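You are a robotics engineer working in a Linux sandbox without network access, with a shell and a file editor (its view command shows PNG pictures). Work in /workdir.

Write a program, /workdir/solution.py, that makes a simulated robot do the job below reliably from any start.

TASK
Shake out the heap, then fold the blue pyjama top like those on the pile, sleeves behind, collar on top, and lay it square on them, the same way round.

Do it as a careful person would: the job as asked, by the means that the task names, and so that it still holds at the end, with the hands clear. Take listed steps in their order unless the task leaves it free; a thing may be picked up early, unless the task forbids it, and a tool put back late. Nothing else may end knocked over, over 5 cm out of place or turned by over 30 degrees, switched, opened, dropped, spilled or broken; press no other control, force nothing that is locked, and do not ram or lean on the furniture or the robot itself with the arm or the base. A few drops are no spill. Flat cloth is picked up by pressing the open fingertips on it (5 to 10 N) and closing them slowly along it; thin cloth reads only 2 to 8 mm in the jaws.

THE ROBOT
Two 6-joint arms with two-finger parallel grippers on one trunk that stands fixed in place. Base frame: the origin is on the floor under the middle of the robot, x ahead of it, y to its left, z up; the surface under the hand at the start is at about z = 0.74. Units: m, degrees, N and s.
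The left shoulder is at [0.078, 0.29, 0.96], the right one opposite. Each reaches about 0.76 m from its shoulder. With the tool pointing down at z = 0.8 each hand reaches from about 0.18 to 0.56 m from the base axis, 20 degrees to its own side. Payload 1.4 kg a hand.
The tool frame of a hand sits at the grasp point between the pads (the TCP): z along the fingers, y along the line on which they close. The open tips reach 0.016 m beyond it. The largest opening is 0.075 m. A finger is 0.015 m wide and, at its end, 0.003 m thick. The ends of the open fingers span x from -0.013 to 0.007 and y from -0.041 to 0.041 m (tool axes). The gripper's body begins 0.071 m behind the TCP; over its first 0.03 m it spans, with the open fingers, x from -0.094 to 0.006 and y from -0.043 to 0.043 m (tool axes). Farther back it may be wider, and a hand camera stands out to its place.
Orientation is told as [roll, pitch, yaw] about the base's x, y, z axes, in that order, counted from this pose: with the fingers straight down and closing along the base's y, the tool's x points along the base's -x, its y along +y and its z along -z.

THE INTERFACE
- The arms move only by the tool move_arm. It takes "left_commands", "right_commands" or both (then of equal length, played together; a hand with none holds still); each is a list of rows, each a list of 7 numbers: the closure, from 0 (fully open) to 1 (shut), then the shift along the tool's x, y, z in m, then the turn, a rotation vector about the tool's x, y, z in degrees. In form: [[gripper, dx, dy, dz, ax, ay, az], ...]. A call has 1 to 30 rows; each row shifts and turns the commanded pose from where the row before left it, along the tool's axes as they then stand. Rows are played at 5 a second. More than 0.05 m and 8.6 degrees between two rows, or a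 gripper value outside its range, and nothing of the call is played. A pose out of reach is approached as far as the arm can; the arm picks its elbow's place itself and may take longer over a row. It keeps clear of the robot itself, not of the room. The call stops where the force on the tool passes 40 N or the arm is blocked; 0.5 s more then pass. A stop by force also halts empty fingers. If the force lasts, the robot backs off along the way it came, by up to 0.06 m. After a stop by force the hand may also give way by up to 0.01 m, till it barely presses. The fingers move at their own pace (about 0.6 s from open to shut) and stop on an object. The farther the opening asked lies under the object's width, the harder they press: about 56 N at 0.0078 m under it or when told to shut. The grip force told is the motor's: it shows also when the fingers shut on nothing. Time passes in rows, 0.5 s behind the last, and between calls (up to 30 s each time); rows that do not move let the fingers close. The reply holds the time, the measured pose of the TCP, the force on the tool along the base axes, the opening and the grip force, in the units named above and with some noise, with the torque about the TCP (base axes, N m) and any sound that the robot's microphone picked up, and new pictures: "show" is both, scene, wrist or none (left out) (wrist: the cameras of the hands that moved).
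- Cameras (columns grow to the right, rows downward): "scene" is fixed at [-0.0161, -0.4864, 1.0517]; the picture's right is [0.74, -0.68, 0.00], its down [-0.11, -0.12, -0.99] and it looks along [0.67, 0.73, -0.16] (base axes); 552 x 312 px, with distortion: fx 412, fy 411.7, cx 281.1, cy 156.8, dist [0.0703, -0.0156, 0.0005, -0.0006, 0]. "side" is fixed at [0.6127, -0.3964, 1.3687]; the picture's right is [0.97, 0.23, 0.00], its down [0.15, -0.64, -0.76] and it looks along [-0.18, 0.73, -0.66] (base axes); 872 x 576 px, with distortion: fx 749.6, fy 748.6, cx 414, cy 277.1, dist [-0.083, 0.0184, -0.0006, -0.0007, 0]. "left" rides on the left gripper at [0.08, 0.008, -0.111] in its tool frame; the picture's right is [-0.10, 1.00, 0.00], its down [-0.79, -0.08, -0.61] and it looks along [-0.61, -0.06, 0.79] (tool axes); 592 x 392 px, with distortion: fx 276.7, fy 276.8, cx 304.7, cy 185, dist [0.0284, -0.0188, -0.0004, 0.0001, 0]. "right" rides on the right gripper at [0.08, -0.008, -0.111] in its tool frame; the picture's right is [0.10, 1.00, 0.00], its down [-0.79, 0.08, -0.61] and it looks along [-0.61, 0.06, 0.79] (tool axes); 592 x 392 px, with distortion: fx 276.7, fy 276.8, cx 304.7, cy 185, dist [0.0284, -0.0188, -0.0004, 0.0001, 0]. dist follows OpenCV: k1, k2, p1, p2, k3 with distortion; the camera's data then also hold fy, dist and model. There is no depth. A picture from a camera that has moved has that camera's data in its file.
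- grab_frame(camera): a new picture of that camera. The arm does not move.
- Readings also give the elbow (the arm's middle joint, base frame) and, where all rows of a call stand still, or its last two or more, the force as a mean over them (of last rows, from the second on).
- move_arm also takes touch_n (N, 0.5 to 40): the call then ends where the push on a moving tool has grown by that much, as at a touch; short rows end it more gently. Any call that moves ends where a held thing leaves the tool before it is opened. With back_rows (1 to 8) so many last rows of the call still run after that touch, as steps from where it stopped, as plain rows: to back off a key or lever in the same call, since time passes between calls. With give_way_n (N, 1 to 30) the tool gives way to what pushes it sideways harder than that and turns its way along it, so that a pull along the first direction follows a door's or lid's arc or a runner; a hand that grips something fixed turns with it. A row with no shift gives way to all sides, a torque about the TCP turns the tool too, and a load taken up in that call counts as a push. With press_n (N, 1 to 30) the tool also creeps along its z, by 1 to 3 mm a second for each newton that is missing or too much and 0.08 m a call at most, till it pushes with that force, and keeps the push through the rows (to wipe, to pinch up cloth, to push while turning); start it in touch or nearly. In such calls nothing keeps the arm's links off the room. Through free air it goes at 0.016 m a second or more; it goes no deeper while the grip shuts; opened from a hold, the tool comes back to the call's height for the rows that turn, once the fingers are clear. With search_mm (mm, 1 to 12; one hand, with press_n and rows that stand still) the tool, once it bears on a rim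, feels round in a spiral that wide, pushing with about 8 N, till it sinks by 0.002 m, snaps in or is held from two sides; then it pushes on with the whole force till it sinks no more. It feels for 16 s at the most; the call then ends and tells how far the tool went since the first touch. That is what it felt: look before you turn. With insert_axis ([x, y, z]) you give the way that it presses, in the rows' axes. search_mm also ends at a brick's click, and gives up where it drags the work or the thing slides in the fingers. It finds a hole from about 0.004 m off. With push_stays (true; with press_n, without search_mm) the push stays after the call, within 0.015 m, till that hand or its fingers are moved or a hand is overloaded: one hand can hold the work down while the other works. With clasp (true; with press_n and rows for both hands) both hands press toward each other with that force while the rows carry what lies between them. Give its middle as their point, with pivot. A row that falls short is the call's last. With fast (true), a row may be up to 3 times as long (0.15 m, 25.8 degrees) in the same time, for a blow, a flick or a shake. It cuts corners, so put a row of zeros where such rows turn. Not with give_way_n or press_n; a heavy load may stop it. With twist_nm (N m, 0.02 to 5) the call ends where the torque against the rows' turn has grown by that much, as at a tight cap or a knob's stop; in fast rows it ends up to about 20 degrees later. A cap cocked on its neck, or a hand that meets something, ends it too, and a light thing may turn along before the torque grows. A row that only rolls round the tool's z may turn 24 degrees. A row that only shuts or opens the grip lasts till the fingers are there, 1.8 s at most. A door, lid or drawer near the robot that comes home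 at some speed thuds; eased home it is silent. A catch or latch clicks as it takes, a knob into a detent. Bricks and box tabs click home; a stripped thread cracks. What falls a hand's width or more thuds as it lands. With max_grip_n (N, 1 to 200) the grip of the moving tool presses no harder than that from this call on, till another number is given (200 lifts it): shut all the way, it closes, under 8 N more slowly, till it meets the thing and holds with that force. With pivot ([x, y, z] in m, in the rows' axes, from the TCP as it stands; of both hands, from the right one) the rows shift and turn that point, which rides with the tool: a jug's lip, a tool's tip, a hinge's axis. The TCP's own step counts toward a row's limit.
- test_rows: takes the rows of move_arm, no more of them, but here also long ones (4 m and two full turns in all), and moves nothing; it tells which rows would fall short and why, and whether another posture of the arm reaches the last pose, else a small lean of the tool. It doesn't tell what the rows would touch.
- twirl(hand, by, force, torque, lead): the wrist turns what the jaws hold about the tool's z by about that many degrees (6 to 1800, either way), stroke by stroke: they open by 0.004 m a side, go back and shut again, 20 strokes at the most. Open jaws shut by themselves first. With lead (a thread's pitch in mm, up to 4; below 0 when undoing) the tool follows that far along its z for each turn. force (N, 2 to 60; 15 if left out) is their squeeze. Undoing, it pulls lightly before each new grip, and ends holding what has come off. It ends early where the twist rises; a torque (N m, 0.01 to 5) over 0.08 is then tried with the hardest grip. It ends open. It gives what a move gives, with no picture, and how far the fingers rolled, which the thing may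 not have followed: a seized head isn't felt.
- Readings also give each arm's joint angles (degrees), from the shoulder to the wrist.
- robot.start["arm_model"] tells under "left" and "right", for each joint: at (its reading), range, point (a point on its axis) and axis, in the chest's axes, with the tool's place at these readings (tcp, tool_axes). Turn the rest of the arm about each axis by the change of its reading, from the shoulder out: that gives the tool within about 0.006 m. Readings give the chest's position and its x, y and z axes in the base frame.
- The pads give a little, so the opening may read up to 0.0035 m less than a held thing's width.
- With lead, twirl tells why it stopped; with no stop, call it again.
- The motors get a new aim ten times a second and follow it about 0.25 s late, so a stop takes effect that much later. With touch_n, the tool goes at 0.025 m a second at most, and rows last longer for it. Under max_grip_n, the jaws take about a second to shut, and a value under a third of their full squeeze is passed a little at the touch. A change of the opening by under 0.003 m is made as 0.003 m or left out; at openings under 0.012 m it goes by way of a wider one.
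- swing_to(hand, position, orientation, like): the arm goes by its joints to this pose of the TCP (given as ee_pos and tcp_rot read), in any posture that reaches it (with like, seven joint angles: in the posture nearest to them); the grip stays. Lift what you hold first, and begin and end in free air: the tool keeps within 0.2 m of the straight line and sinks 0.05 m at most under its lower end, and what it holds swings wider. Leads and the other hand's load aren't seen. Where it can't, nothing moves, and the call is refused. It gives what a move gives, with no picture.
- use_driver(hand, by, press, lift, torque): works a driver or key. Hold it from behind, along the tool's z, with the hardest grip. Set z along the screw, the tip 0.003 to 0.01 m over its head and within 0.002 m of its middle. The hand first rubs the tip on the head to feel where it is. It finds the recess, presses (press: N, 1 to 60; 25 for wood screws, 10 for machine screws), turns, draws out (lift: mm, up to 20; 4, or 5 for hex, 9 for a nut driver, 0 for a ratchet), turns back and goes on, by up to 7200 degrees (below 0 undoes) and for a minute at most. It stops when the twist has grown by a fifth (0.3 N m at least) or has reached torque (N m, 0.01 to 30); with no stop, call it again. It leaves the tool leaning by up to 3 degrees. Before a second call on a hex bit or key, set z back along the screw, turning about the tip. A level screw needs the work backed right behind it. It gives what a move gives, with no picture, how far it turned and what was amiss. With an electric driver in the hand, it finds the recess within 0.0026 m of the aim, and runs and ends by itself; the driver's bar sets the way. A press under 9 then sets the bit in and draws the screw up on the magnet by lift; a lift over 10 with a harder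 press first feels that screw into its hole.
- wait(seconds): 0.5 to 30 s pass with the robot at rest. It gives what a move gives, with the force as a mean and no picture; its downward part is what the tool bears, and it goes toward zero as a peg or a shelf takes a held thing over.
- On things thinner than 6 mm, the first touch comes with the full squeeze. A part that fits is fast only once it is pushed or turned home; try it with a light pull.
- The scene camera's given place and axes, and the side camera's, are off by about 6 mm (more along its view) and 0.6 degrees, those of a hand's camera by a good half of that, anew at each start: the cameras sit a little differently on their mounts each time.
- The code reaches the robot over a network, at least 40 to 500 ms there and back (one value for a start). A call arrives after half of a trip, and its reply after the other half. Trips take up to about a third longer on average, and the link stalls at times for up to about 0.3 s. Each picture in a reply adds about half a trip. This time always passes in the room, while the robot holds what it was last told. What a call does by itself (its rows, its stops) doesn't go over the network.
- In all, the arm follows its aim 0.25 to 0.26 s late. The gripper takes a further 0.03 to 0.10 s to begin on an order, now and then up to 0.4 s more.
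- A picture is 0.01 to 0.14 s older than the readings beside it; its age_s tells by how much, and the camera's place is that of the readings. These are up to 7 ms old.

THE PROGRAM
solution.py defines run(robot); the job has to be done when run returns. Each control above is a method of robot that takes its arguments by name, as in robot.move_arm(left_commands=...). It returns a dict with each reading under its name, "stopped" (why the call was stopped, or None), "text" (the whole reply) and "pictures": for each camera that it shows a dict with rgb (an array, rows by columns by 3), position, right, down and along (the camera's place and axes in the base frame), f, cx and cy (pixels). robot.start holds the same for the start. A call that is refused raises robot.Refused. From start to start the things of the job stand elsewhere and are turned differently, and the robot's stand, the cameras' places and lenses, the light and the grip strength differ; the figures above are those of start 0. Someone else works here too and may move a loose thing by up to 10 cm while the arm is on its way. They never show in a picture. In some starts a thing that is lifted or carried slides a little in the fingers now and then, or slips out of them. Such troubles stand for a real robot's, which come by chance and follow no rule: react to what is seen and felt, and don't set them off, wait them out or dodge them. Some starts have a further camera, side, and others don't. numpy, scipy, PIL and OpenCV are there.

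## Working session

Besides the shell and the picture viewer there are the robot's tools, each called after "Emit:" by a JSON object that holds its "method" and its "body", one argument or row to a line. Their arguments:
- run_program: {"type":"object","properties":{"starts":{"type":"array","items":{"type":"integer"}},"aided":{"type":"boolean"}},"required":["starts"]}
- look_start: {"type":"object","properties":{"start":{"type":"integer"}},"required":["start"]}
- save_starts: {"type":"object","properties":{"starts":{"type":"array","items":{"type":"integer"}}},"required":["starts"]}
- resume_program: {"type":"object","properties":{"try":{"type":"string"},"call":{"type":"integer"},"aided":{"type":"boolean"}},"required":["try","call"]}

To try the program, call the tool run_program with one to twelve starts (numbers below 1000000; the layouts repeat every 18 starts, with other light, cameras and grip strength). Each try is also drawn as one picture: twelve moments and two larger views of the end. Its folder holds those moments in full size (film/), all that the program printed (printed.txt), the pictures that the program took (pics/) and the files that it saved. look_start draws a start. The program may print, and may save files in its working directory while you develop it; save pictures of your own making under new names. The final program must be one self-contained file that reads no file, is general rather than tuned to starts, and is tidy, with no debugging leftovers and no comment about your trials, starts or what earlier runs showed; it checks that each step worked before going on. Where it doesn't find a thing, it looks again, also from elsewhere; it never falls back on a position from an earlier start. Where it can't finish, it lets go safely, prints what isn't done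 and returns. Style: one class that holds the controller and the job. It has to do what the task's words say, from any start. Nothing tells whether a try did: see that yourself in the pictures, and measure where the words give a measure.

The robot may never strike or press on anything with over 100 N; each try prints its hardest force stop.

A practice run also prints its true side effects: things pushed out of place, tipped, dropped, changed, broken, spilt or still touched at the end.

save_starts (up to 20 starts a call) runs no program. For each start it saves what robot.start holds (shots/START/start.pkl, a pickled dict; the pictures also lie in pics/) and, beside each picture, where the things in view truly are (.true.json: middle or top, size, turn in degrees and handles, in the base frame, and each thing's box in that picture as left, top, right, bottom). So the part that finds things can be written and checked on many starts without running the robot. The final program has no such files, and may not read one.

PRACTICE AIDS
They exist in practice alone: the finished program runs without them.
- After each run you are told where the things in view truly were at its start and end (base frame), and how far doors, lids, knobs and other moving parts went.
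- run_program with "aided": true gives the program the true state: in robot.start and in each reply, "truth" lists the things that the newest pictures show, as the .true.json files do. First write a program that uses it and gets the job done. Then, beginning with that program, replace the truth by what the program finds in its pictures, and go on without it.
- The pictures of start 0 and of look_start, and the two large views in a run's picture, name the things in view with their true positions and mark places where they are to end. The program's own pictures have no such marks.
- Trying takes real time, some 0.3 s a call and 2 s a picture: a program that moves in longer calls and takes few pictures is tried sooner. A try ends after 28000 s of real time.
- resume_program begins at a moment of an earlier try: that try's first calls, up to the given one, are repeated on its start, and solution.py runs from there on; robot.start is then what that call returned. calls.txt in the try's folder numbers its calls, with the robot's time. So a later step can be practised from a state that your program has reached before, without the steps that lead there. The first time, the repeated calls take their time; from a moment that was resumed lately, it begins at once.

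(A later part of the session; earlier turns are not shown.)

```bash
cd /workdir && cat mk.sh && cat src/a_head.py && wc -l src/*.py
```

```text
#!/bin/bash
# mk.sh final | mk.sh dev [extra.py]
cd /workdir
if [ "$1" = final ]; then cat src/a_head.py src/b_ctrl.py src/c_job.py > solution.py
else shift; cat src/a_head.py src/b_ctrl.py src/c_job.py src/z_debug.py "$@" > solution.py; fi
python3 -m py_compile solution.py
"""Fold the blue pyjama top and lay it on the pile of folded tops.

The top stays face up and is lifted twice, each time pinched at the two ends of a fold line.
First it is lifted by its crease, shaken out, and laid down with the hem half underneath. Then it is
lifted by its left fold and laid on the pile to and fro, so that both sleeves end underneath. That takes
both hands: a pile beyond the left arm's reach is slid nearer for it, and slid back afterwards.

A pose is [x, y, z, yaw, tilt, lean] of the fingertips. Tilt turns the tool about the line on which
the fingers close, so both tips stay level; lean turns it sideways.
"""
import cv2
import numpy as np
from scipy.optimize import least_squares
from scipy.spatial import cKDTree
from scipy.spatial.transform import Rotation

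HANDS = ('left', 'right')
SIDES = {'left': 1, 'right': -1}
TABLE = 0.74
TIP = 0.015                       # from the TCP to the fingertips
DOWN = np.diag([-1.0, 1.0, -1.0])  # tool axes with the fingers straight down
UP = np.array([0, 0, 1.0, 0, 0, 0])

# The arm: base of each shoulder, link lengths, and the stand that carries both.
SHOULDER = {'left': np.array([0.06, 0.3, 0.96]), 'right': np.array([0.06, -0.3, 0.96])}
UPPER_ARM, FOREARM, WRIST, ELBOW_BEND = 0.264, 0.2522, 0.074, np.radians(13.76)
JOINT_LIMITS = np.array([118, 175, 88, 88, 118])
STAND_MIDDLE, STAND_HALF = np.array([0.04, 0, 0.83]), np.array([0.12, 0.41, 0.03])

# How far the six joints may lie from their readings, and a camera from its mount (turn, shift).
ERROR_SPREAD = np.r_[np.radians([1.0, 1.2, 1.5, 2.5, 2.2, 2.5, 0.35, 0.35, 0.35]), [0.003] * 3]

# Balls that cover an arm: the link that each rides on, its place in that link's axes, and its radius.
# The links start at the shoulder, the elbow, the knuckle (where the last two joints cross) and the fingertips.
BALLS = np.array(
    [[0, 0, 0, z, 0.04] for z in (0.09, 0.15, 0.21)]
    + [[1, 0.01, 0, 0, 0.07], [1, 0.05, 0, 0.06, 0.045], [1, 0.04, 0, 0.12, 0.035], [1, 0.02, 0, 0.18, 0.035],
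       [1, 0, 0, FOREARM, 0.04], [2, 0.07, 0, 0, 0.038], [2, 0.03, 0, -0.04, 0.03],
       [3, -0.044, 0, -0.18, 0.035], [3, -0.044, 0, -0.135, 0.035], [3, -0.005, 0, -0.05, 0.02],
       [3, 0.08, 0, -0.126, 0.008], [3, 0.04, 0, -0.138, 0]]
    + [[3, x, y, -0.098, 0.015] for x in (-0.084, -0.004) for y in (-0.033, 0.033)])
LINKS, RADII = BALLS[:, 0].astype(int), BALLS[:, 4]

# The cut of the tops: u runs from the hem to the collar, v from the middle to the left.
HALF_CUT = np.array([(0, 0.166), (0.263, 0.166), (0.247, 0.207), (0.340, 0.263), (0.399, 0.163),
                     (0.438, 0.066), (0.450, 0.055), (0.439, 0.037), (0.434, 0)])
CUT = np.vstack([HALF_CUT, HALF_CUT[-2::-1] * [1, -1]])
LENGTH, HALF_SPAN = HALF_CUT.max(axis=0)
HALF_WIDTH = 0.089                # of a folded top
CREASE = 0.22                     # where it is folded across, so that the hem stays hidden
PILE_TOP = TABLE + 0.042
PILE_HALF = np.array([0.115, 0.095])
REACH = 0.70                      # from the left shoulder, with room to choose the hand's angles
PINCH_OPENING = 0.06
PLEAT = 0.02                      # how far a pinched fold reaches up between the fingers
NEAT = 0.025                      # how far the folded top's edges may lie from the pile's

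# Where each hand pinches (u, v) and how it is tilted: on the crease, and on the left fold.
ON_CREASE = {'left': (CREASE, 0.14, 14), 'right': (CREASE, -0.14, 0)}
ON_LEFT_FOLD = {'left': (0.239, 0.101, 35), 'right': (0.392, 0.093, 0)}

# The way of the left fold over the pile, as (left of its middle, above its top).
HANGING, TO_THE_RIGHT, TURNING = (0.11, 0.336), [(0.09, 0.33), (-0.056, 0.229)], (-0.103, 0.194)
COMING_BACK, SETTING_DOWN = (0.031, 0.05), [(0.051, 0.032), (0.077, 0.024)]
SHAKE, FIRM, SPAN, FAN, TWIST, SKEW, AHEAD, SLANT = 0.065, (0.45, 0.26, 0.09), 0.0, -15, -20, 0.01, 0.002, -2


# ---------------------------------------------------------------- geometry

def unit(degrees):
    return np.array([np.cos(np.radians(degrees)), np.sin(np.radians(degrees))])


def heading_of(vector):
    return np.degrees(np.arctan2(vector[1], vector[0]))


def wrapped(degrees):
    return (degrees + 180) % 360 - 180


def dot(a, b):
    return (a * b).sum(-1)


def normalised(vectors):
    return vectors / (np.linalg.norm(vectors, axis=-1, keepdims=True) + 1e-12)


def axes_of(poses):
    """Tool axes (as columns) of one pose or of many."""
    euler = np.asarray(poses, float)[..., [3, 5, 4]] * [1, 1, -1]
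    turns = Rotation.from_euler('ZXY', euler.reshape(-1, 3), degrees=True).as_matrix()
    return (turns @ DOWN).reshape(euler.shape[:-1] + (3, 3))


def pose_of(point, axes):
    yaw, lean, tilt = Rotation.from_matrix(axes @ DOWN).as_euler('ZXY', degrees=True)
    return np.r_[point, yaw, -tilt, lean]


def linkage(hand, tip, axes):
    """The arm behind each tool pose: the axes of its six joints, a point on each, and the joints' angles."""
    x, z, base = axes[..., 0], axes[..., 2], SHOULDER[hand]
    knuckle = tip - (0.1663 + TIP) * z - 0.044 * x
    out = normalised((knuckle - base) * [1, 1, 0])
    up = np.broadcast_to(UP[:3], out.shape)
    side = np.cross(up, out)
    link = normalised(z - dot(z, side)[..., None] * side)
    wrist, shoulder = knuckle - WRIST * link, base + 0.02 * out
    ahead, above = dot(wrist - shoulder, out), (wrist - shoulder)[..., 2]
    span = np.hypot(ahead, above)
    bend = np.arccos(np.clip((span ** 2 - UPPER_ARM ** 2 - FOREARM ** 2) / (2 * UPPER_ARM * FOREARM), -1, 1))
    rise = np.arctan2(ahead, above) - np.arctan2(FOREARM * np.sin(bend), UPPER_ARM + FOREARM * np.cos(bend))
    pitch = np.arctan2(dot(link, out), link[..., 2]) - rise - bend - ELBOW_BEND
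    swing = np.arcsin(np.clip(dot(z, side), -1, 1))
    across = np.cross(side, link)
    roll = np.arctan2(dot(np.cross(across, x), z), dot(across, x))
    elbow = shoulder + UPPER_ARM * (out * np.sin(rise)[..., None] + up * np.cos(rise)[..., None])
    return (np.stack([up, side, side, side, -across, z], -2),
            np.stack([base + 0 * out, shoulder, elbow, wrist, knuckle, knuckle], -2),
            np.stack([np.arctan2(out[..., 1], out[..., 0]), rise, bend + ELBOW_BEND, pitch, swing, roll], -1))


def twists(hand, tip, axes):
    """How the fingertips turn and shift with each joint."""
    hinges, pivots, _ = linkage(hand, tip, axes)
    return np.concatenate([hinges, np.cross(hinges, tip[..., None, :] - pivots)], -1)


def displaced(tip, axes, twist):
    return tip + twist[..., 3:], Rotation.from_rotvec(twist[..., :3]).as_matrix() @ axes


def posture(hand, poses, errors):
    """For each pose: the room left to the joints' limits (degrees), and the middles of the arm's balls."""
    tip, axes = poses[..., :3], axes_of(poses)
    hinges, pivots, angles = linkage(hand, tip, axes)
    side, (shoulder, elbow, wrist, knuckle) = hinges[..., 1, :], np.moveaxis(pivots, -2, 0)[1:5]
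    stretch = UPPER_ARM + FOREARM - np.linalg.norm(wrist - shoulder, axis=-1, keepdims=True)
    slack = np.concatenate([350 * stretch, JOINT_LIMITS - abs(wrapped(np.degrees(angles - errors)))[..., 1:]], -1)
    frames = [np.stack([np.cross(along, side), side, along], -1)
              for along in (normalised(elbow - shoulder), normalised(wrist - elbow), normalised(knuckle - wrist))]
    frames, origins = np.stack(frames + [axes], -3), np.stack([shoulder, elbow, knuckle, tip], -2)
    return slack, origins[..., LINKS, :] + np.einsum('...kij,kj->...ki', frames[..., LINKS, :, :], BALLS[:, 1:4])


def box_distance(points, half):
    beyond = abs(points) - half
    return np.linalg.norm(np.maximum(beyond, 0), axis=-1) + np.minimum(beyond.max(-1), 0)


def ball_gaps(one, other):
    distances = np.linalg.norm(one[..., :, None, :] - other[..., None, :, :], axis=-1)
    return (distances - RADII[:, None] - RADII).min(-1)


# ---------------------------------------------------------------- the outline of a top

def outline(**values):
    """A top on a plane: the middle of its hem, its heading, and the lines at which it is folded under."""
    return {'x': 0.0, 'y': 0.0, 'z': TABLE + 0.003, 'heading': 0.0, 'scale': 1.0,
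            'crease': -1.0, 'crease_slant': 0.0, 'hem': -1.0, 'hem_slant': 0.0,
            'left': 1.0, 'left_slant': 0.0, 'right': 1.0, 'right_slant': 0.0, **values}


def folded(**values):
    return outline(**{'z': PILE_TOP - 0.005, 'crease': 0.233, 'left': HALF_WIDTH, 'right': HALF_WIDTH, **values})


def halved(**values):
    """A top folded across, whose sleeves may lie drawn in a little."""
    return outline(**{'z': TABLE + 0.005, 'crease': CREASE, 'hem': 2 * CREASE - 0.01,
                      'left': 0.24, 'left_slant': -0.135, 'right': 0.24, 'right_slant': -0.135, **values})


def point_on(top, u, v):
    ahead, left = unit(top['heading']), unit(top['heading'] + 90)
    return np.array([top['x'], top['y']]) + top['scale'] * (np.multiply.outer(u, ahead) + np.multiply.outer(v, left))


def middle_of(top):
    return point_on(top, (LENGTH + max(top['crease'], 0)) / 2, 0)


def from_middle(top, ahead, left):
    return (middle_of(top) + np.multiply.outer(ahead, unit(top['heading']))
            + np.multiply.outer(left, unit(top['heading'] + 90)))


def placed(top, middle, heading):
    turned = {**top, 'heading': heading}
    x, y = middle - middle_of(turned) + [top['x'], top['y']]
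    return {**turned, 'x': x, 'y': y}


def apart(one, other):
    return np.linalg.norm(middle_of(one) - middle_of(other))


def cloth_coordinates(top, points):
    offset = (points[..., :2] - [top['x'], top['y']]) / top['scale']
    return offset @ unit(top['heading']), offset @ unit(top['heading'] + 90)


def fold_line(top, side, u):
    """How far from the middle the fold on that side lies."""
    return top[side] + top[side + '_slant'] * (u / LENGTH - 0.5)


def outside_by(top, points):
    """Distance of points from the outline, negative inside."""
    u, v = cloth_coordinates(top, points)
    edges = np.roll(CUT, -1, axis=0) - CUT
    du, dv = u[..., None] - CUT[:, 0], v[..., None] - CUT[:, 1]
    along = np.clip((du * edges[:, 0] + dv * edges[:, 1]) / dot(edges, edges), 0, 1)
    distance = np.hypot(du - along * edges[:, 0], dv - along * edges[:, 1]).min(-1)
    crossings = ((dv < 0) != (dv < edges[:, 1])) & (du < edges[:, 0] * dv / (edges[:, 1] + 1e-12))
    distance = np.where(crossings.sum(-1) % 2, -distance, distance)
    hem_half = np.maximum(u - top['hem'] - top['hem_slant'] * v, abs(v) - CUT[0, 1])
    return np.max([np.minimum(distance, hem_half), top['crease'] + top['crease_slant'] * v - u,
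                   v - fold_line(top, 'left', u), -v - fold_line(top, 'right', u)], 0)


def rim_of(top):
    """Points all round the outline."""
    steps = np.linspace(0, 1, 12, endpoint=False)[:, None, None]
    u, v = (CUT + steps * (np.roll(CUT, -1, axis=0) - CUT)).reshape(-1, 2).T
    u = np.maximum(u, top['crease'] + top['crease_slant'] * v)
    return point_on(top, u, np.clip(v, -fold_line(top, 'right', u), fold_line(top, 'left', u)))


# ---------------------------------------------------------------- pictures

def find_colour(rgb, colour):
    """The pixels of that colour, the pixels where something may hide it, and the points of its visible edge."""
    red, green, blue = np.moveaxis(cv2.GaussianBlur(rgb.astype(np.float32), (0, 0), 0.8), 2, 0)
    total = red + green + blue + 12
    blueness, greenness = (blue - red) / total, (green - (red + blue) / 2) / total
    plain = (blueness > -0.14) & (blueness < 0.06) & (abs(greenness) < 0.05)
    light = np.percentile(total[plain], 85) if plain.any() else 0
    tint, least = (blueness, 0.08) if colour == 'blue' else (np.where(blueness > -0.12, greenness, 0), 0.06)
    kernel = np.ones((5, 5), np.uint8)
    core = cv2.erode((tint > least).astype(np.uint8), kernel)
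    dark = cv2.morphologyEx((plain & (total < 0.5 * light)).astype(np.uint8), cv2.MORPH_OPEN, kernel)
    printed = ((blueness < -0.14) & (greenness > 0.03)).astype(np.uint8)
    hidden = cv2.dilate(dark | cv2.erode(printed, kernel[:3, :3]), kernel, iterations=2) > 0
    hidden[:3], hidden[-3:], hidden[:, :3], hidden[:, -3:] = True, True, True, True
    mask = np.zeros_like(core)
    if core.sum() < 100:
        return mask > 0, hidden, np.zeros((0, 2))
    ground = plain & (total > 0.6 * light)
    level = 0.45 * np.median(tint[core > 0]) + 0.55 * (np.median(tint[ground]) if ground.any() else 0)
    found = (tint > level).astype(np.uint8) & cv2.dilate(core, kernel, iterations=3)
    contours = cv2.findContours(found, cv2.RETR_EXTERNAL, cv2.CHAIN_APPROX_NONE)[0]
    contours = [c for c in contours if len(c) > 40]
    cv2.drawContours(mask, contours, -1, 1, cv2.FILLED)
    edge = np.vstack([c[:, 0] for c in contours] + [np.zeros((0, 2), int)])
    return mask > 0, hidden, edge[~hidden[edge[:, 1], edge[:, 0]]].astype(float)


def lens_of(picture):
    matrix = [[picture['f'], 0, picture['cx']], [0, picture.get('fy', picture['f']), picture['cy']], [0, 0, 1]]
    return np.array(matrix, float), np.array(picture.get('dist', np.zeros(5)), float)


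  266 src/a_head.py
  266 src/b_ctrl.py
  319 src/c_job.py
   86 src/z_debug.py
  937 total
```

```bash
cd /workdir && cat src/b_ctrl.py
```

```text
class Folder:
    """Moves the arms, finds the things with the hand cameras, and does the job."""

    def __init__(self, robot):
        self.robot = robot
        self.reading = robot.start
        self.errors = {hand: 0 * ERROR_SPREAD for hand in HANDS}
        self.height_error = {hand: 0.0 for hand in HANDS}
        self.aim = {hand: self.measured(hand) for hand in HANDS}
        self.closure = {hand: float(np.clip(1 - self.opening(hand) / 0.075, 0, 1)) for hand in HANDS}
        self.holding = set()
        self.wall, self.left_wall, self.right_wall = 0.8, 0.39, -0.56
        self.pile = None

    # ------------------------------------------------------------ moving

    def read_tool(self, hand):
        axes = Rotation.from_euler('xyz', self.reading[hand + '_tcp_rot'], degrees=True).as_matrix() @ DOWN
        return self.reading[hand + '_ee_pos'] + TIP * axes[:, 2], axes

    def measured(self, hand):
        tip, axes = self.read_tool(hand)
        pose = pose_of(*displaced(tip, axes, self.errors[hand][:6] @ twists(hand, tip, axes)))
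        return pose - self.height_error[hand] * UP

    def opening(self, hand):
        return self.reading[hand + '_grip_width']

    def rows(self, hand, poses, closures):
        """The rows of move_arm that lead from the present aim through the poses."""
        poses = np.vstack([self.aim[hand], poses])
        tips, axes = poses[:, :3], axes_of(poses)
        tips, axes = displaced(tips, axes, -self.errors[hand][:6] @ twists(hand, tips, axes))
        shifts = np.einsum('nji,nj->ni', axes[:-1], np.diff(tips - TIP * axes[..., 2], axis=0))
        turns = Rotation.from_matrix(axes[:-1].transpose(0, 2, 1) @ axes[1:]).as_rotvec(degrees=True)
        return np.c_[np.clip(closures, 0, 1), shifts, turns].tolist()

    def spaced(self, ways, step, turn):
        """Poses from the present aims through the ways' poses, in step for both hands."""
        keys = np.array([np.vstack([self.aim[hand], way]) for hand, way in ways.items()])
        tracks = []
        for start, end in zip(keys.transpose(1, 0, 2), keys.transpose(1, 0, 2)[1:]):
            size = max(np.linalg.norm((end - start)[:, :3], axis=1).max() / step,
                       abs(end - start)[:, 3:].sum(1).max() / turn)
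            tracks.extend(np.linspace(start, end, max(int(np.ceil(size)), 1) + 1)[1:])
        return dict(zip(ways, np.array(tracks).transpose(1, 0, 2)))

    def move(self, ways, closure=None, step=0.044, rest=0, **options):
        """Go straight through the poses. Tells whether the hands got to the end."""
        tracks = self.spaced(ways, step, 8.5)
        count = len(next(iter(tracks.values())))
        closures = {}
        for hand, track in tracks.items():
            last = self.closure[hand] if closure is None or hand in self.holding else closure
            closures[hand] = np.r_[np.linspace(self.closure[hand], last, count + 1)[1:], [last] * rest]
            tracks[hand] = np.vstack([track] + [track[-1]] * rest)
        for first in range(0, count + rest, 30):
            part = slice(first, first + 30)
            commands = {hand + '_commands': self.rows(hand, track[part], closures[hand][part])
                        for hand, track in tracks.items()}
            self.reading = self.robot.move_arm(**commands, **options)
            cut_short = self.reading.get('stopped') or any('reach' in key for key in self.reading)
            for hand, track in tracks.items():
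                self.aim[hand], self.closure[hand] = track[part][-1].copy(), closures[hand][part][-1]
                if cut_short:
                    self.aim[hand] = self.measured(hand)
                    if hand not in self.holding:
                        self.closure[hand] = float(np.clip(1 - self.opening(hand) / 0.075, 0, 1))
                elif 'press_n' in options:
                    self.aim[hand][:3] = self.measured(hand)[:3] - [0, 0, 0.003]
            if cut_short:
                return False
        return True

    def stay(self, hands, rows, closure=None, **options):
        """Rows that keep the aim, while the fingers move or the tool presses."""
        return self.move({hand: [self.aim[hand]] * rows for hand in hands}, closure, **options)

    def strain(self, tracks, caution):
        """For each pose, how far it goes beyond the arms' reach, into the room or toward the other arm."""
        balls, terms = {}, []
        for hand in HANDS:
            slack, balls[hand] = posture(hand, tracks.get(hand, self.aim[hand]), self.errors[hand][:6])
            if hand not in tracks:
                continue
            points = balls[hand]
            free = [box_distance(points - STAND_MIDDLE, STAND_HALF) - 0.015 * caution, points[..., 2] - TABLE,
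                    self.wall - points[..., 0], self.left_wall - points[..., 1], points[..., 1] - self.right_wall]
            if self.pile is not None:
                u, v = cloth_coordinates(self.pile, points)
                local = np.stack([u - (LENGTH + self.pile['crease']) / 2, v, points[..., 2] - TABLE], -1)
                free.append(box_distance(local, np.r_[PILE_HALF, PILE_TOP - TABLE]))
            free = np.stack([(distance - RADII).min(-1) for distance in free], -1)
            terms += [4 * np.maximum(2 + 3 * caution - slack, 0), 2000 * np.maximum(0.016 - free, 0)]
        terms.append(1000 * np.maximum(0.03 + 0.01 * caution - ball_gaps(balls['left'], balls['right']), 0))
        return np.concatenate(terms, -1)

    def eased(self, tracks, firmness, before=None, caution=1):
        """The tracks with their angles changed as little and as smoothly as the arms' limits allow."""
        hands = list(tracks)
        wanted = np.hstack([tracks[hand][:, 3:] for hand in hands])
        count, width = wanted.shape
        steps = np.eye(count) - np.eye(count, k=-1)
        smooth = np.kron(np.vstack([0.3 * steps, (steps @ steps)[1:]]), np.eye(width))
        start = np.tile(np.hstack([(before or self.aim)[hand][3:] for hand in hands]), count)
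        weights = np.hstack([np.broadcast_to(firmness, (count, 3))] * len(hands)).ravel()
        stiffness = smooth.T @ smooth + np.diag(weights ** 2)
        pull = smooth.T @ smooth @ start + weights ** 2 * wanted.ravel()

        def turned(angles):
            parts = np.hsplit(angles.reshape(count, width), len(hands))
            return {hand: np.c_[tracks[hand][:, :3], part] for hand, part in zip(hands, parts)}

        def strain_at(angles):
            return self.strain(turned(angles), caution)

        def cost(angles):
            return (strain_at(angles) ** 2).sum() + angles @ stiffness @ angles - 2 * pull @ angles

        angles, damping = wanted.ravel().copy(), 0.01
        for _ in range(60):
            strain, now = strain_at(angles), cost(angles)
            slopes = np.stack([strain_at(angles + np.tile(nudge, count)) - strain
                               for nudge in 0.05 * np.eye(width)], -1) / 0.05
            matrix = stiffness.copy()
            for row, slope in enumerate(slopes):
                block = slice(row * width, (row + 1) * width)
                matrix[block, block] += slope.T @ slope
            gradient = np.einsum('nkw,nk->nw', slopes, strain).ravel() + stiffness @ angles - pull
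            for _ in range(8):
                trial = angles - np.clip(np.linalg.solve(matrix + damping * np.eye(len(angles)), gradient), -6, 6)
                gain = now - cost(trial)
                if gain > 0:
                    angles, damping = trial, damping / 4
                    break
                damping = 5 * damping + 0.01
            if gain < 0.05:
                break
        return turned(angles)

    def follow(self, ways, closure=None, step=0.03, rest=0, exact=False, firmness=(0.4, 0.12, 0.1)):
        """Go through the poses with angles that suit the arms, and with wider margins after each stop.

        With exact, the last angles are kept.
        """
        for caution in (1, 2, 3):
            tracks = self.spaced(ways, step, 8.0)
            weights = np.tile(firmness, (len(next(iter(tracks.values()))), 1))
            if exact:
                weights[-1] = 100
            done = self.move(self.eased(tracks, weights, caution=caution), closure, rest=rest)
            if done or any(self.opening(hand) < 0.001 for hand in self.holding):
                return done
            missed = sum(np.linalg.norm(track[:, :3] - self.aim[hand][:3], axis=1) for hand, track in tracks.items())
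            ways = {hand: track[min(missed.argmin() + 2, len(track) - 1):] for hand, track in tracks.items()}
        return False

    # ------------------------------------------------------------ seeing

    def view(self, hand, picture):
        """A picture with its camera's place and axes in the frame of the tool as it is read."""
        tip, axes = self.read_tool(hand)
        return {'hand': hand, 'rgb': picture['rgb'], 'lens': lens_of(picture), 'tip': tip, 'axes': axes,
                'twists': twists(hand, tip, axes), 'place': axes.T @ (picture['position'] - tip),
                'frame': axes.T @ np.array([picture['right'], picture['down'], picture['along']], float).T}

    def snap(self):
        return [self.view(hand, self.robot.grab_frame(camera=hand)['pictures'][hand]) for hand in HANDS]

    @staticmethod
    def camera_of(view, errors):
        tip, axes = displaced(view['tip'], view['axes'], errors[:6] @ view['twists'])
        turn = Rotation.from_rotvec(errors[6:9]).as_matrix()
        return tip + axes @ (view['place'] + errors[9:]), axes @ turn @ view['frame']

    def on_plane(self, view, errors, directions, z):
        place, frame = self.camera_of(view, errors)
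        sight = directions @ frame.T
        return place[:2] + sight[:, :2] * (z - place[2]) / np.minimum(sight[:, 2:], -0.05)

    def survey(self, views, colour, z, cell=0.005):
        """A map of the plane at height z: 1 where the colour is seen, -1 where it is not, 0 where hidden."""
        grid = np.stack(np.meshgrid(np.arange(-0.2, 1.1, cell), np.arange(-1.0, 0.8, cell), indexing='ij'), -1)
        votes = np.zeros(grid.shape[:2], np.float32)
        for view in views:
            mask, hidden, _ = find_colour(view['rgb'], colour)
            place, frame = self.camera_of(view, self.errors[view['hand']])
            local = (np.dstack([grid, np.full(votes.shape, z)]) - place) @ frame
            near = np.hypot(local[..., 0], local[..., 1]) < 1.4 * local[..., 2]
            pixels = np.full(grid.shape, -1, np.float32)
            pixels[near] = cv2.projectPoints(local[near], np.zeros(3), np.zeros(3), *view['lens'])[0][:, 0]
            seen = np.where(mask, 1, np.where(hidden, 0, -0.7)).astype(np.float32)
            votes += cv2.remap(seen, pixels, None, cv2.INTER_NEAREST)
        return grid, np.sign(votes)

    def mismatch(self, views, colour, top, spots):
        """How much of what is seen near these spots is at odds with the outline."""
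        grid, votes = self.survey(views, colour, top['z'])
        near = np.linalg.norm(grid[..., None, :] - spots, axis=-1).min(-1) < 0.2
        distance, votes = outside_by(top, grid[near]), votes[near]
        return np.sum((abs(distance) > 0.015) & (distance * votes > 0)) / max(np.sum((distance < 0) & (votes != 0)), 300)

    def search(self, views, colour, top, headings, cell=0.005):
        """The outline at the places and headings where it covers the colour best, the best first."""
        grid, votes = self.survey(views, colour, top['z'], cell)
        middle_u = (LENGTH + max(top['crease'], 0)) / 2
        half = int((LENGTH - middle_u + 0.09) / cell)
        patch = (np.stack(np.mgrid[-half:half + 1, -half:half + 1], -1)) * cell
        found = []
        for heading in headings:
            x, y = -middle_u * unit(heading)
            inside = outside_by({**top, 'x': x, 'y': y, 'heading': heading}, patch) < 0
            scores = cv2.matchTemplate(votes, inside.astype(np.float32), cv2.TM_CCORR)
            row, column = np.unravel_index(scores.argmax(), scores.shape)
            x, y = grid[row + half, column + half] + [x, y]
            found.append((scores[row, column], {**top, 'x': x, 'y': y, 'heading': float(heading)}))
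        return [shape for _, shape in sorted(found, key=lambda pair: -pair[0])]

    def locate(self, views, colour, top, spread, turn, calibrate=False):
        """The best fit of the outline anywhere on the table, turned by up to turn degrees."""
        guesses = []
        for guess in self.search(views, colour, top, top['heading'] + np.arange(-turn, turn + 1, 10)):
            if all(abs(wrapped(guess['heading'] - other['heading'])) > 25 for other in guesses):
                guesses.append(guess)
        fits = [self.fit(views, colour, guess, spread, calibrate) for guess in guesses[:6]]
        return max(fits, key=lambda shape: shape['seen'] + shape['agrees'])

    def fit(self, views, colour, top, spread, calibrate=False):
        """Fit the outline to the colour's edges. Spread names the values to fit and how far each may be off.

        With calibrate, the errors of the arms' readings are fitted too. The result also holds the edges'
        points, how much of the outline was seen, and how much of the edges agrees with it.
        """
        rays = []
        for view in views:
            edge = find_colour(view['rgb'], colour)[2]
            if len(edge) >= 30:
                directions = np.c_[cv2.undistortPoints(edge[:, None], *view['lens'])[:, 0], np.ones(len(edge))]
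                rays.append((view, directions[::1 + len(edge) // 300]))
        if not rays:
            return {**top, 'seen': 0.0, 'agrees': 0.0}
        spread = {'x': 0.05, 'y': 0.05, 'heading': 10.0, **spread}
        arms = np.tile(ERROR_SPREAD, 2 * calibrate)
        sigmas = np.r_[list(spread.values()), arms, [np.radians(0.4)] * 3 * len(rays)]

        def unpack(guess):
            values, errors, wobbles = np.split(guess * sigmas, [len(spread), len(spread) + len(arms)])
            shape = {**top, **{name: top[name] + value for name, value in zip(spread, values)}}
            errors = dict(zip(HANDS, errors.reshape(2, -1))) if calibrate else self.errors
            edges = [self.on_plane(view, errors[view['hand']] + np.pad(wobble, (6, 3)), directions, shape['z'])
                     for (view, directions), wobble in zip(rays, wobbles.reshape(-1, 3))]
            return shape, errors, np.vstack(edges)

        def misfit(guess, tolerance):
            shape, _, edges = unpack(guess)
            distance = outside_by(shape, edges)
            return np.r_[150 * distance / np.sqrt(1 + (distance / tolerance) ** 2), guess]

        guess = np.zeros(len(sigmas))
        for tolerance in (0.04, 0.012, 0.004):
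            guess = least_squares(misfit, guess, args=(tolerance,), max_nfev=15, ftol=1e-4).x
        shape, errors, edges = unpack(guess)
        return {**shape, 'errors': errors, 'edges': edges,
                'seen': np.mean(cKDTree(edges).query(rim_of(shape))[0] < 0.012),
                'agrees': np.mean(abs(outside_by(shape, edges)) < 0.008)}
```

```bash
cd /workdir && sed -n 1,330p src/c_job.py
```

```text
    # ------------------------------------------------------------ looking for things

    def look_from(self, poses):
        self.follow(poses, closure=1, step=0.044, rest=2)
        return self.snap()

    def look_over_table(self, near, y):
        """Both cameras look over the table from the line x = near on, at either side of y."""
        y = np.clip(y, -0.15, 0.12)
        return self.look_from({hand: [max(near + 0.03, 0.22), y + side * 0.17, 0.99, 0, -5, 0]
                               for hand, side in SIDES.items()})

    def look_over_pile(self, middle, shift=0.0, yaw=0.0):
        """Both cameras look at that place on the right, the left one from as near as it comfortably gets."""
        x, y = np.maximum(middle - 0.085 * unit(yaw) + [0, shift], [0.26, self.right_wall + 0.12])
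        return self.look_from({'left': [np.clip(x, 0.3, 0.36), max(y + 0.26, -0.13), 0.96, -35, 0, -25],
                               'right': [x, y, 1.0, yaw, -10, 0]})

    def find_open_top(self, views):
        """Find the top lying open, and from many views of it how the arms differ from their readings."""
        top = self.locate(views, 'blue', outline(), {'scale': 0.003}, 180, calibrate=True)
        for shift in (0, 0.06, -0.06):
            x, y = middle_of(top) if top['agrees'] > 0.7 else (0.42, 0.0)
            self.wall = min(self.wall, x + LENGTH / 2)
            views = views + self.look_over_pile([x, y + shift - 0.4])
            views += self.look_over_table(x - LENGTH / 2, y + shift)
            views += self.look_from({hand: [x, y + side * 0.17, 0.92, 90, tilt, 0]
                                     for (hand, side), tilt in zip(SIDES.items(), (0, -5))})
            top = self.locate(views, 'blue', outline(), {'scale': 0.003}, 180, calibrate=True)
            if top['seen'] > 0.8 and top['agrees'] > 0.8:
                self.errors = top['errors']
                self.aim = {hand: self.measured(hand) for hand in HANDS}
                self.wall = rim_of(top)[:, 0].max()
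                return top, views
            views = []
        raise RuntimeError('the blue top was not found lying open')

    def find_halved_top(self, expected):
        """Look for the top that is folded across, from further places too until its outline is clear."""
        spread = {'scale': 0.003, 'crease': 0.02, 'crease_slant': 0.05, 'hem': 0.02, 'hem_slant': 0.05,
                  'left': 0.02, 'left_slant': 0.1, 'right': 0.02, 'right_slant': 0.1}
        views, top = [], expected
        for shift, turn in ((0, 0), (0.06, -15), (-0.06, 15)):
            from_above, _ = self.look_from({'left': [*point_on(top, CREASE, shift), 1.0, top['heading'] + turn, -3, 0],
                                            'right': [0.3, middle_of(top)[1] - 0.26, 1.0, -20, 0, 0]})
            views.append(from_above)
            top = self.locate(views, 'blue', halved(heading=expected['heading']), spread, 30)
            if top['seen'] > 0.6 and top['agrees'] > 0.75:
                return top
            top = top if top['agrees'] > 0.5 else expected
        if top is expected:
            raise RuntimeError('the blue top was not found folded across')
        return top

    def find_top_again(self, top):
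        if top['crease'] > 0:
            return self.find_halved_top(top)
        return self.find_open_top(self.look_over_table(top['x'], top['y']))[0]

    def find_pile(self, middle, heading, views=()):
        """Look for the pile's top in these views, and from further places until its outline is clear."""
        for shift, yaw in ((0, 0), (0.08, -25), (-0.04, 15), (-0.1, -10)):
            views = views or self.look_over_pile(middle, shift, heading + yaw)
            found = self.locate(views, 'green', folded(heading=heading), {'scale': 0.015}, 40)
            if found['seen'] > 0.7 and found['agrees'] > 0.75 and abs(found['scale'] - 1) < 0.06:
                self.pile = placed(folded(), middle_of(found), found['heading'])
                return self.pile
            views, middle = (), middle_of(found) if found['agrees'] > 0.6 else middle
        raise RuntimeError('the pile was not found')

    def find_laid_top(self):
        """Look for the folded top on the pile, from further places too until its outline is clear."""
        views, expected = [], {**self.pile, 'z': PILE_TOP + 0.012}
        for shift, yaw in ((0, 0), (0.06, -20), (-0.04, 15)):
            _, from_above = self.look_over_pile(middle_of(expected), shift, expected['heading'] + yaw)
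            views.append(from_above)
            top = self.locate(views, 'blue', expected, {'left': 0.01, 'right': 0.01, 'crease': 0.02}, 10)
            if top['seen'] > 0.55 and top['agrees'] > 0.55:
                return top
        raise RuntimeError('the blue top was not found folded on the pile')

    # ------------------------------------------------------------ handling cloth

    def pinch_poses(self, top, places, turn):
        """Poses at the places on the top, with level fingertips and within the arms' limits."""
        wanted = {hand: np.r_[point_on(top, u, v), top['z'], top['heading'] + turn, tilt, 0]
                  for hand, (u, v, tilt) in places.items()}
        tracks = self.eased({hand: np.array([pose + 0.04 * UP, pose]) for hand, pose in wanted.items()},
                            (1.2, 0.1, 100), before=wanted)
        return {hand: track[-1] for hand, track in tracks.items()}

    def pinch(self, spots):
        """Press the open fingertips on the cloth, close them and lift a little.

        Returns the poses in which they first pressed on it, or None if a hand got nothing.
        """
        self.move({hand: spot + 0.017 * UP for hand, spot in spots.items()}, step=0.02, rest=2)
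        self.aim = {hand: self.measured(hand) for hand in HANDS}
        self.move({hand: spot + np.r_[-0.013 * axes_of(spot)[:2, 2], 0.007, 0, 0, 0] for hand, spot in spots.items()},
                  rest=1)
        self.stay(HANDS, 6, press_n=7)
        misses = {hand: (self.measured(hand) - spot)[:3] for hand, spot in spots.items()}
        if all(np.linalg.norm(miss) < 0.025 for miss in misses.values()):
            for hand, miss in misses.items():
                self.height_error[hand] += miss[2]
                self.aim[hand][2] -= miss[2]
            touch = {hand: self.measured(hand) for hand in HANDS}
            if not self.stay(HANDS, 5, closure=1, rest=1, press_n=7):
                self.stay(HANDS, 1, closure=1, rest=2)
            self.holding = set(HANDS)
            self.move({hand: touch[hand] + 0.035 * UP for hand in HANDS}, step=0.02)
            if self.holds():
                return touch
            self.move({hand: touch[hand] + 0.012 * UP for hand in HANDS}, step=0.02)
        self.release(np.zeros(2))
        return None

    def holds(self):
        return all(0.001 < self.opening(hand) < 0.02 for hand in HANDS)

    def take(self, top, places, turn):
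        """Pinch the top at the places; where it has moved or a pinch does not take, look again and try anew.

        Returns the top, and the poses in which the hands took it.
        """
        settled = False
        for _ in range(5):
            spots = self.pinch_poses(top, places, turn)
            self.follow({hand: spot + 0.06 * UP for hand, spot in spots.items()}, closure=1 - PINCH_OPENING / 0.075,
                        step=0.04, rest=2, exact=True)
            if settled or self.mismatch(self.snap(), 'blue', top, [spot[:2] for spot in spots.values()]) < 0.04:
                touch = self.pinch(spots)
                if touch:
                    return top, touch
            before, top = top, self.find_top_again(top)
            settled = apart(top, before) < 0.015
        raise RuntimeError('the blue top could not be pinched')

    @staticmethod
    def spanned(span, middle, height, direction, tilts, leans, turn=0):
        """Poses for both hands, a span apart along the direction, and turned against it by so much."""
        return {hand: np.r_[middle + side * span / 2 * unit(direction), height, direction + turn, tilt, lean]
                for (hand, side), tilt, lean in zip(SIDES.items(), tilts, leans)}

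    def carry(self, *keys, **options):
        """Take the top through these pairs of poses."""
        self.follow({hand: [key[hand] for key in keys] for hand in HANDS}, **{'step': 0.025, **options})
        if not self.holds():
            raise RuntimeError('the blue top slipped from a hand')
        if any(np.linalg.norm((self.measured(hand) - keys[-1][hand])[:3]) > 0.06 for hand in HANDS):
            raise RuntimeError('the hands were stopped while they carried the blue top')

    def trim(self):
        """Take the arms' sag out of the aims that follow."""
        for hand in HANDS:
            self.aim[hand][:3] = self.measured(hand)[:3]

    def release(self, outward):
        """Open, and draw the fingers off outward so that the pleats fall flat."""
        self.holding.clear()
        self.stay(HANDS, 1, closure=0.45, rest=2)
        self.follow({hand: [self.aim[hand] + np.r_[0.03 * outward, height, 0, 0, 0] for height in (0.03, 0.11)]
                     for hand in HANDS}, step=0.02)

    def let_go(self):
        """Lower whatever is still held, and take the hands off it."""
        if self.holding:
            self.follow({hand: np.r_[aim[:2], min(aim[2], PILE_TOP + 0.04), aim[3:]] for hand, aim in self.aim.items()})
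            self.release(np.zeros(2))

    # ------------------------------------------------------------ sliding the pile

    def place_in_reach(self, pile):
        """The pile moved just so far that the left hand reaches over all of it."""
        middle = middle_of(pile)
        for distance in np.arange(0, 0.4, 0.01):
            heading = pile['heading'] - np.clip(130 * distance, 0, max(pile['heading'] + 18, 0))
            across = (heading + pile['heading']) / 2 + 90
            way = heading_of([np.clip(middle[0], 0.38, min(self.wall - 0.25, 0.44)) - middle[0], distance])
            goal = placed(pile, middle + distance * unit(np.clip(way, across - 22, across + 22)), heading)
            if np.linalg.norm(from_middle(goal, -0.093, -HALF_WIDTH) - SHOULDER['left'][:2]) < REACH:
                break
        return goal

    def slide_pile(self, goal):
        """Push the pile with the right fingertips, at the spot on its side that also turns it as wanted."""
        pile, turn = self.pile, goal['heading'] - self.pile['heading']
        side = np.sign((middle_of(goal) - middle_of(pile)) @ unit(pile['heading'] + 90))
        starts, ends = (from_middle(shape, np.linspace(-0.06, 0.06, 49), -side * PILE_HALF[1]) for shape in (pile, goal))
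        levers, ways = (starts + ends - middle_of(pile) - middle_of(goal)) / 2, ends - starts
        turns = (levers[:, 0] * ways[:, 1] - levers[:, 1] * ways[:, 0]) / (0.08 ** 2 + dot(levers, levers))
        best = abs(np.degrees(turns) - turn).argmin()
        start, end, off = starts[best], ends[best], -side * unit(pile['heading'] + 90)
        if side > 0:
            angles = (pile['heading'], np.clip(200 * (start[0] - 0.32), 0, 38), -6)
            gap, low, firmness = 0.027, 0.013, (0.4, 0.05, 0.6)
        else:
            angles = (pile['heading'] + 75, -10, 0)
            gap, low, firmness = 0.045, 0.016, (0.2, 0.6, 0.05)

        def pose(point, away, height):
            return np.r_[point + away * off, TABLE + height, angles]

        self.follow({'right': pose(start, gap, 0.13)}, closure=1, step=0.044, firmness=firmness)
        self.pile = None
        if self.follow({'right': pose(start, gap, 0.025)}, step=0.02, rest=1, firmness=firmness):
            self.aim['right'][:3] = self.measured('right')[:3]
            push = self.spaced({'right': [pose(start, gap - 0.01, low), pose(end, 0.004, low)]}, 0.012, 8)
            self.move(self.eased(push, firmness), rest=1)
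        end = self.aim['right'][:2]
        self.follow({'right': [pose(end, 0.02, 0.02), pose(end, gap, 0.14)]}, firmness=firmness)
        self.pile = goal

    def bring_pile_in_reach(self):
        for _ in range(4):
            goal = self.place_in_reach(self.pile)
            if apart(goal, self.pile) < 0.025:
                return
            self.slide_pile(goal)
            self.find_pile(middle_of(goal), goal['heading'])
        raise RuntimeError('the pile could not be slid within reach of both hands')

    def put_pile_back(self, home, top):
        """Slide the pile home, following it by the top that now covers it."""
        for _ in range(3):
            pile, before = self.pile, top
            if apart(home, pile) < 0.025:
                return
            self.slide_pile(home)
            top = self.find_laid_top()
            self.pile = placed(pile, middle_of(pile) + middle_of(top) - middle_of(before),
                               pile['heading'] + top['heading'] - before['heading'])
        if apart(home, self.pile) > 0.05:
            raise RuntimeError('the pile is not back in its place')

    # ------------------------------------------------------------ the job

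    def shake_and_fold_across(self, top):
        """Lift the top by its crease, shake it, and lay it down, collar to the right, on its hem half."""
        top, touch = self.take(top, ON_CREASE, 90)
        left, right = touch['left'], touch['right']
        span, tilts = np.linalg.norm((left - right)[:2]) + 0.003, (left[4], right[4])
        self.carry(self.spanned(span, (left + right)[:2] / 2 - [0.04, 0], 1.06, heading_of(left - right), tilts, (-15, -15)))
        self.move({hand: [aim + [SHAKE / 2, 0, -SHAKE, 0, 0, 0], aim] * 4 for hand, aim in self.aim.items()},
                  step=0.1, rest=4, fast=True)
        heading, middle = -78, np.array([np.clip(self.wall - 0.26, 0.405, 0.42), 0.02])

        def key(ahead, height, leans):
            return self.spanned(span, middle + ahead * unit(heading), TABLE + height, heading + 90, tilts, leans)

        self.carry(key(0.13, 0.245, (-45, -10)), rest=4)
        self.trim()
        self.carry(key(0.125, 0.212, (-45, -10)), key(-0.02, 0.083, (-33, -17)), step=0.015)
        self.trim()
        self.carry(key(-0.075, 0.028, (-27, -20)), key(PLEAT - 0.115, 0.02, (-25, -20)), step=0.015)
        self.release(-unit(heading))
        return self.find_halved_top(placed(halved(), middle, heading))

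    def fold_sides_onto_pile(self, top):
        """Lift the top by its left fold and lay it on the pile, to the right and back, sleeves underneath."""
        top, touch = self.take(top, ON_LEFT_FOLD, 0)
        left, right = touch['left'], touch['right']
        middle, direction = (left + right)[:2] / 2, heading_of(left - right)
        span, tilts = np.linalg.norm((left - right)[:2]) + SPAN, np.array([left[4] + FAN, right[4]])
        ahead = cloth_coordinates(top, middle)[0] - (LENGTH + top['crease']) / 2 + AHEAD
        heading = self.pile['heading']

        def hanging(poses, share=1.0):
            return {'left': poses['left'] + share * np.array([0, 0, -SKEW / 2, TWIST, 0, 0]),
                    'right': poses['right'] + share * np.array([0, 0, SKEW / 2, 0, 6, 0])}

        def key(aside, height):
            free = max(height - 0.17, 0) / (HANGING[1] - 0.17)
            place = from_middle(self.pile, ahead - free * height * SKEW / span, aside)
            return hanging(self.spanned(span, place, PILE_TOP + height, heading + 180 + SLANT, tilts, (-50, 100 * height), -180), free)

        self.carry(hanging(self.spanned(span, middle - [0.05, 0], 0.98, direction, tilts, (-10, 10), -180), 0.5),
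                   hanging(self.spanned(span, np.array([0.42, middle[1] - 0.04]), 1.118, direction + 15, tilts, (-20, 30), -180)),
                   firmness=FIRM)
        self.carry(key(*HANGING), rest=4, firmness=FIRM)
        self.trim()
        self.carry(*(key(*place) for place in TO_THE_RIGHT), step=0.02, firmness=FIRM)
        self.trim()
        self.carry(key(*TURNING), step=0.015, rest=2, firmness=FIRM)
        self.carry(key(*COMING_BACK), step=0.015, firmness=FIRM)
        self.trim()
        self.carry(*(key(*place) for place in SETTING_DOWN), step=0.015, firmness=FIRM)
        self.release(unit(heading + 90))
        return self.find_laid_top()

    def lies_neatly(self, top):
        """Whether the folded top has the pile's heading, and reaches just to its edges on all four sides."""
        edges = np.percentile(cloth_coordinates(self.pile, top['edges']), (1, 99), axis=1)
        wanted = [[self.pile['crease'], -HALF_WIDTH], [LENGTH, HALF_WIDTH]]
        return abs(edges - wanted).max() < NEAT and abs(top['heading'] - self.pile['heading']) < 10

    def do_job(self):
        top, views = self.find_open_top([self.view(hand, self.robot.start['pictures'][hand]) for hand in HANDS])
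        self.find_pile(middle_of(top) - [0, 0.4], 0, views)
        self.right_wall = rim_of(self.pile)[:, 1].min() - 0.07
        top = self.shake_and_fold_across(top)
        home = self.find_pile(middle_of(self.pile), self.pile['heading'])
        self.bring_pile_in_reach()
        top = self.fold_sides_onto_pile(self.find_halved_top(top))
        neat = self.lies_neatly(top)
        self.put_pile_back(home, top)
        if not neat:
            raise RuntimeError('the blue top is on the pile, but does not lie square on it')
        print('Done: the blue top lies folded on the pile.')


def run(robot):
    folder = Folder(robot)
    try:
        folder.do_job()
    except (RuntimeError, robot.Refused) as problem:
        folder.let_go()
        print('Not done:', problem)
```

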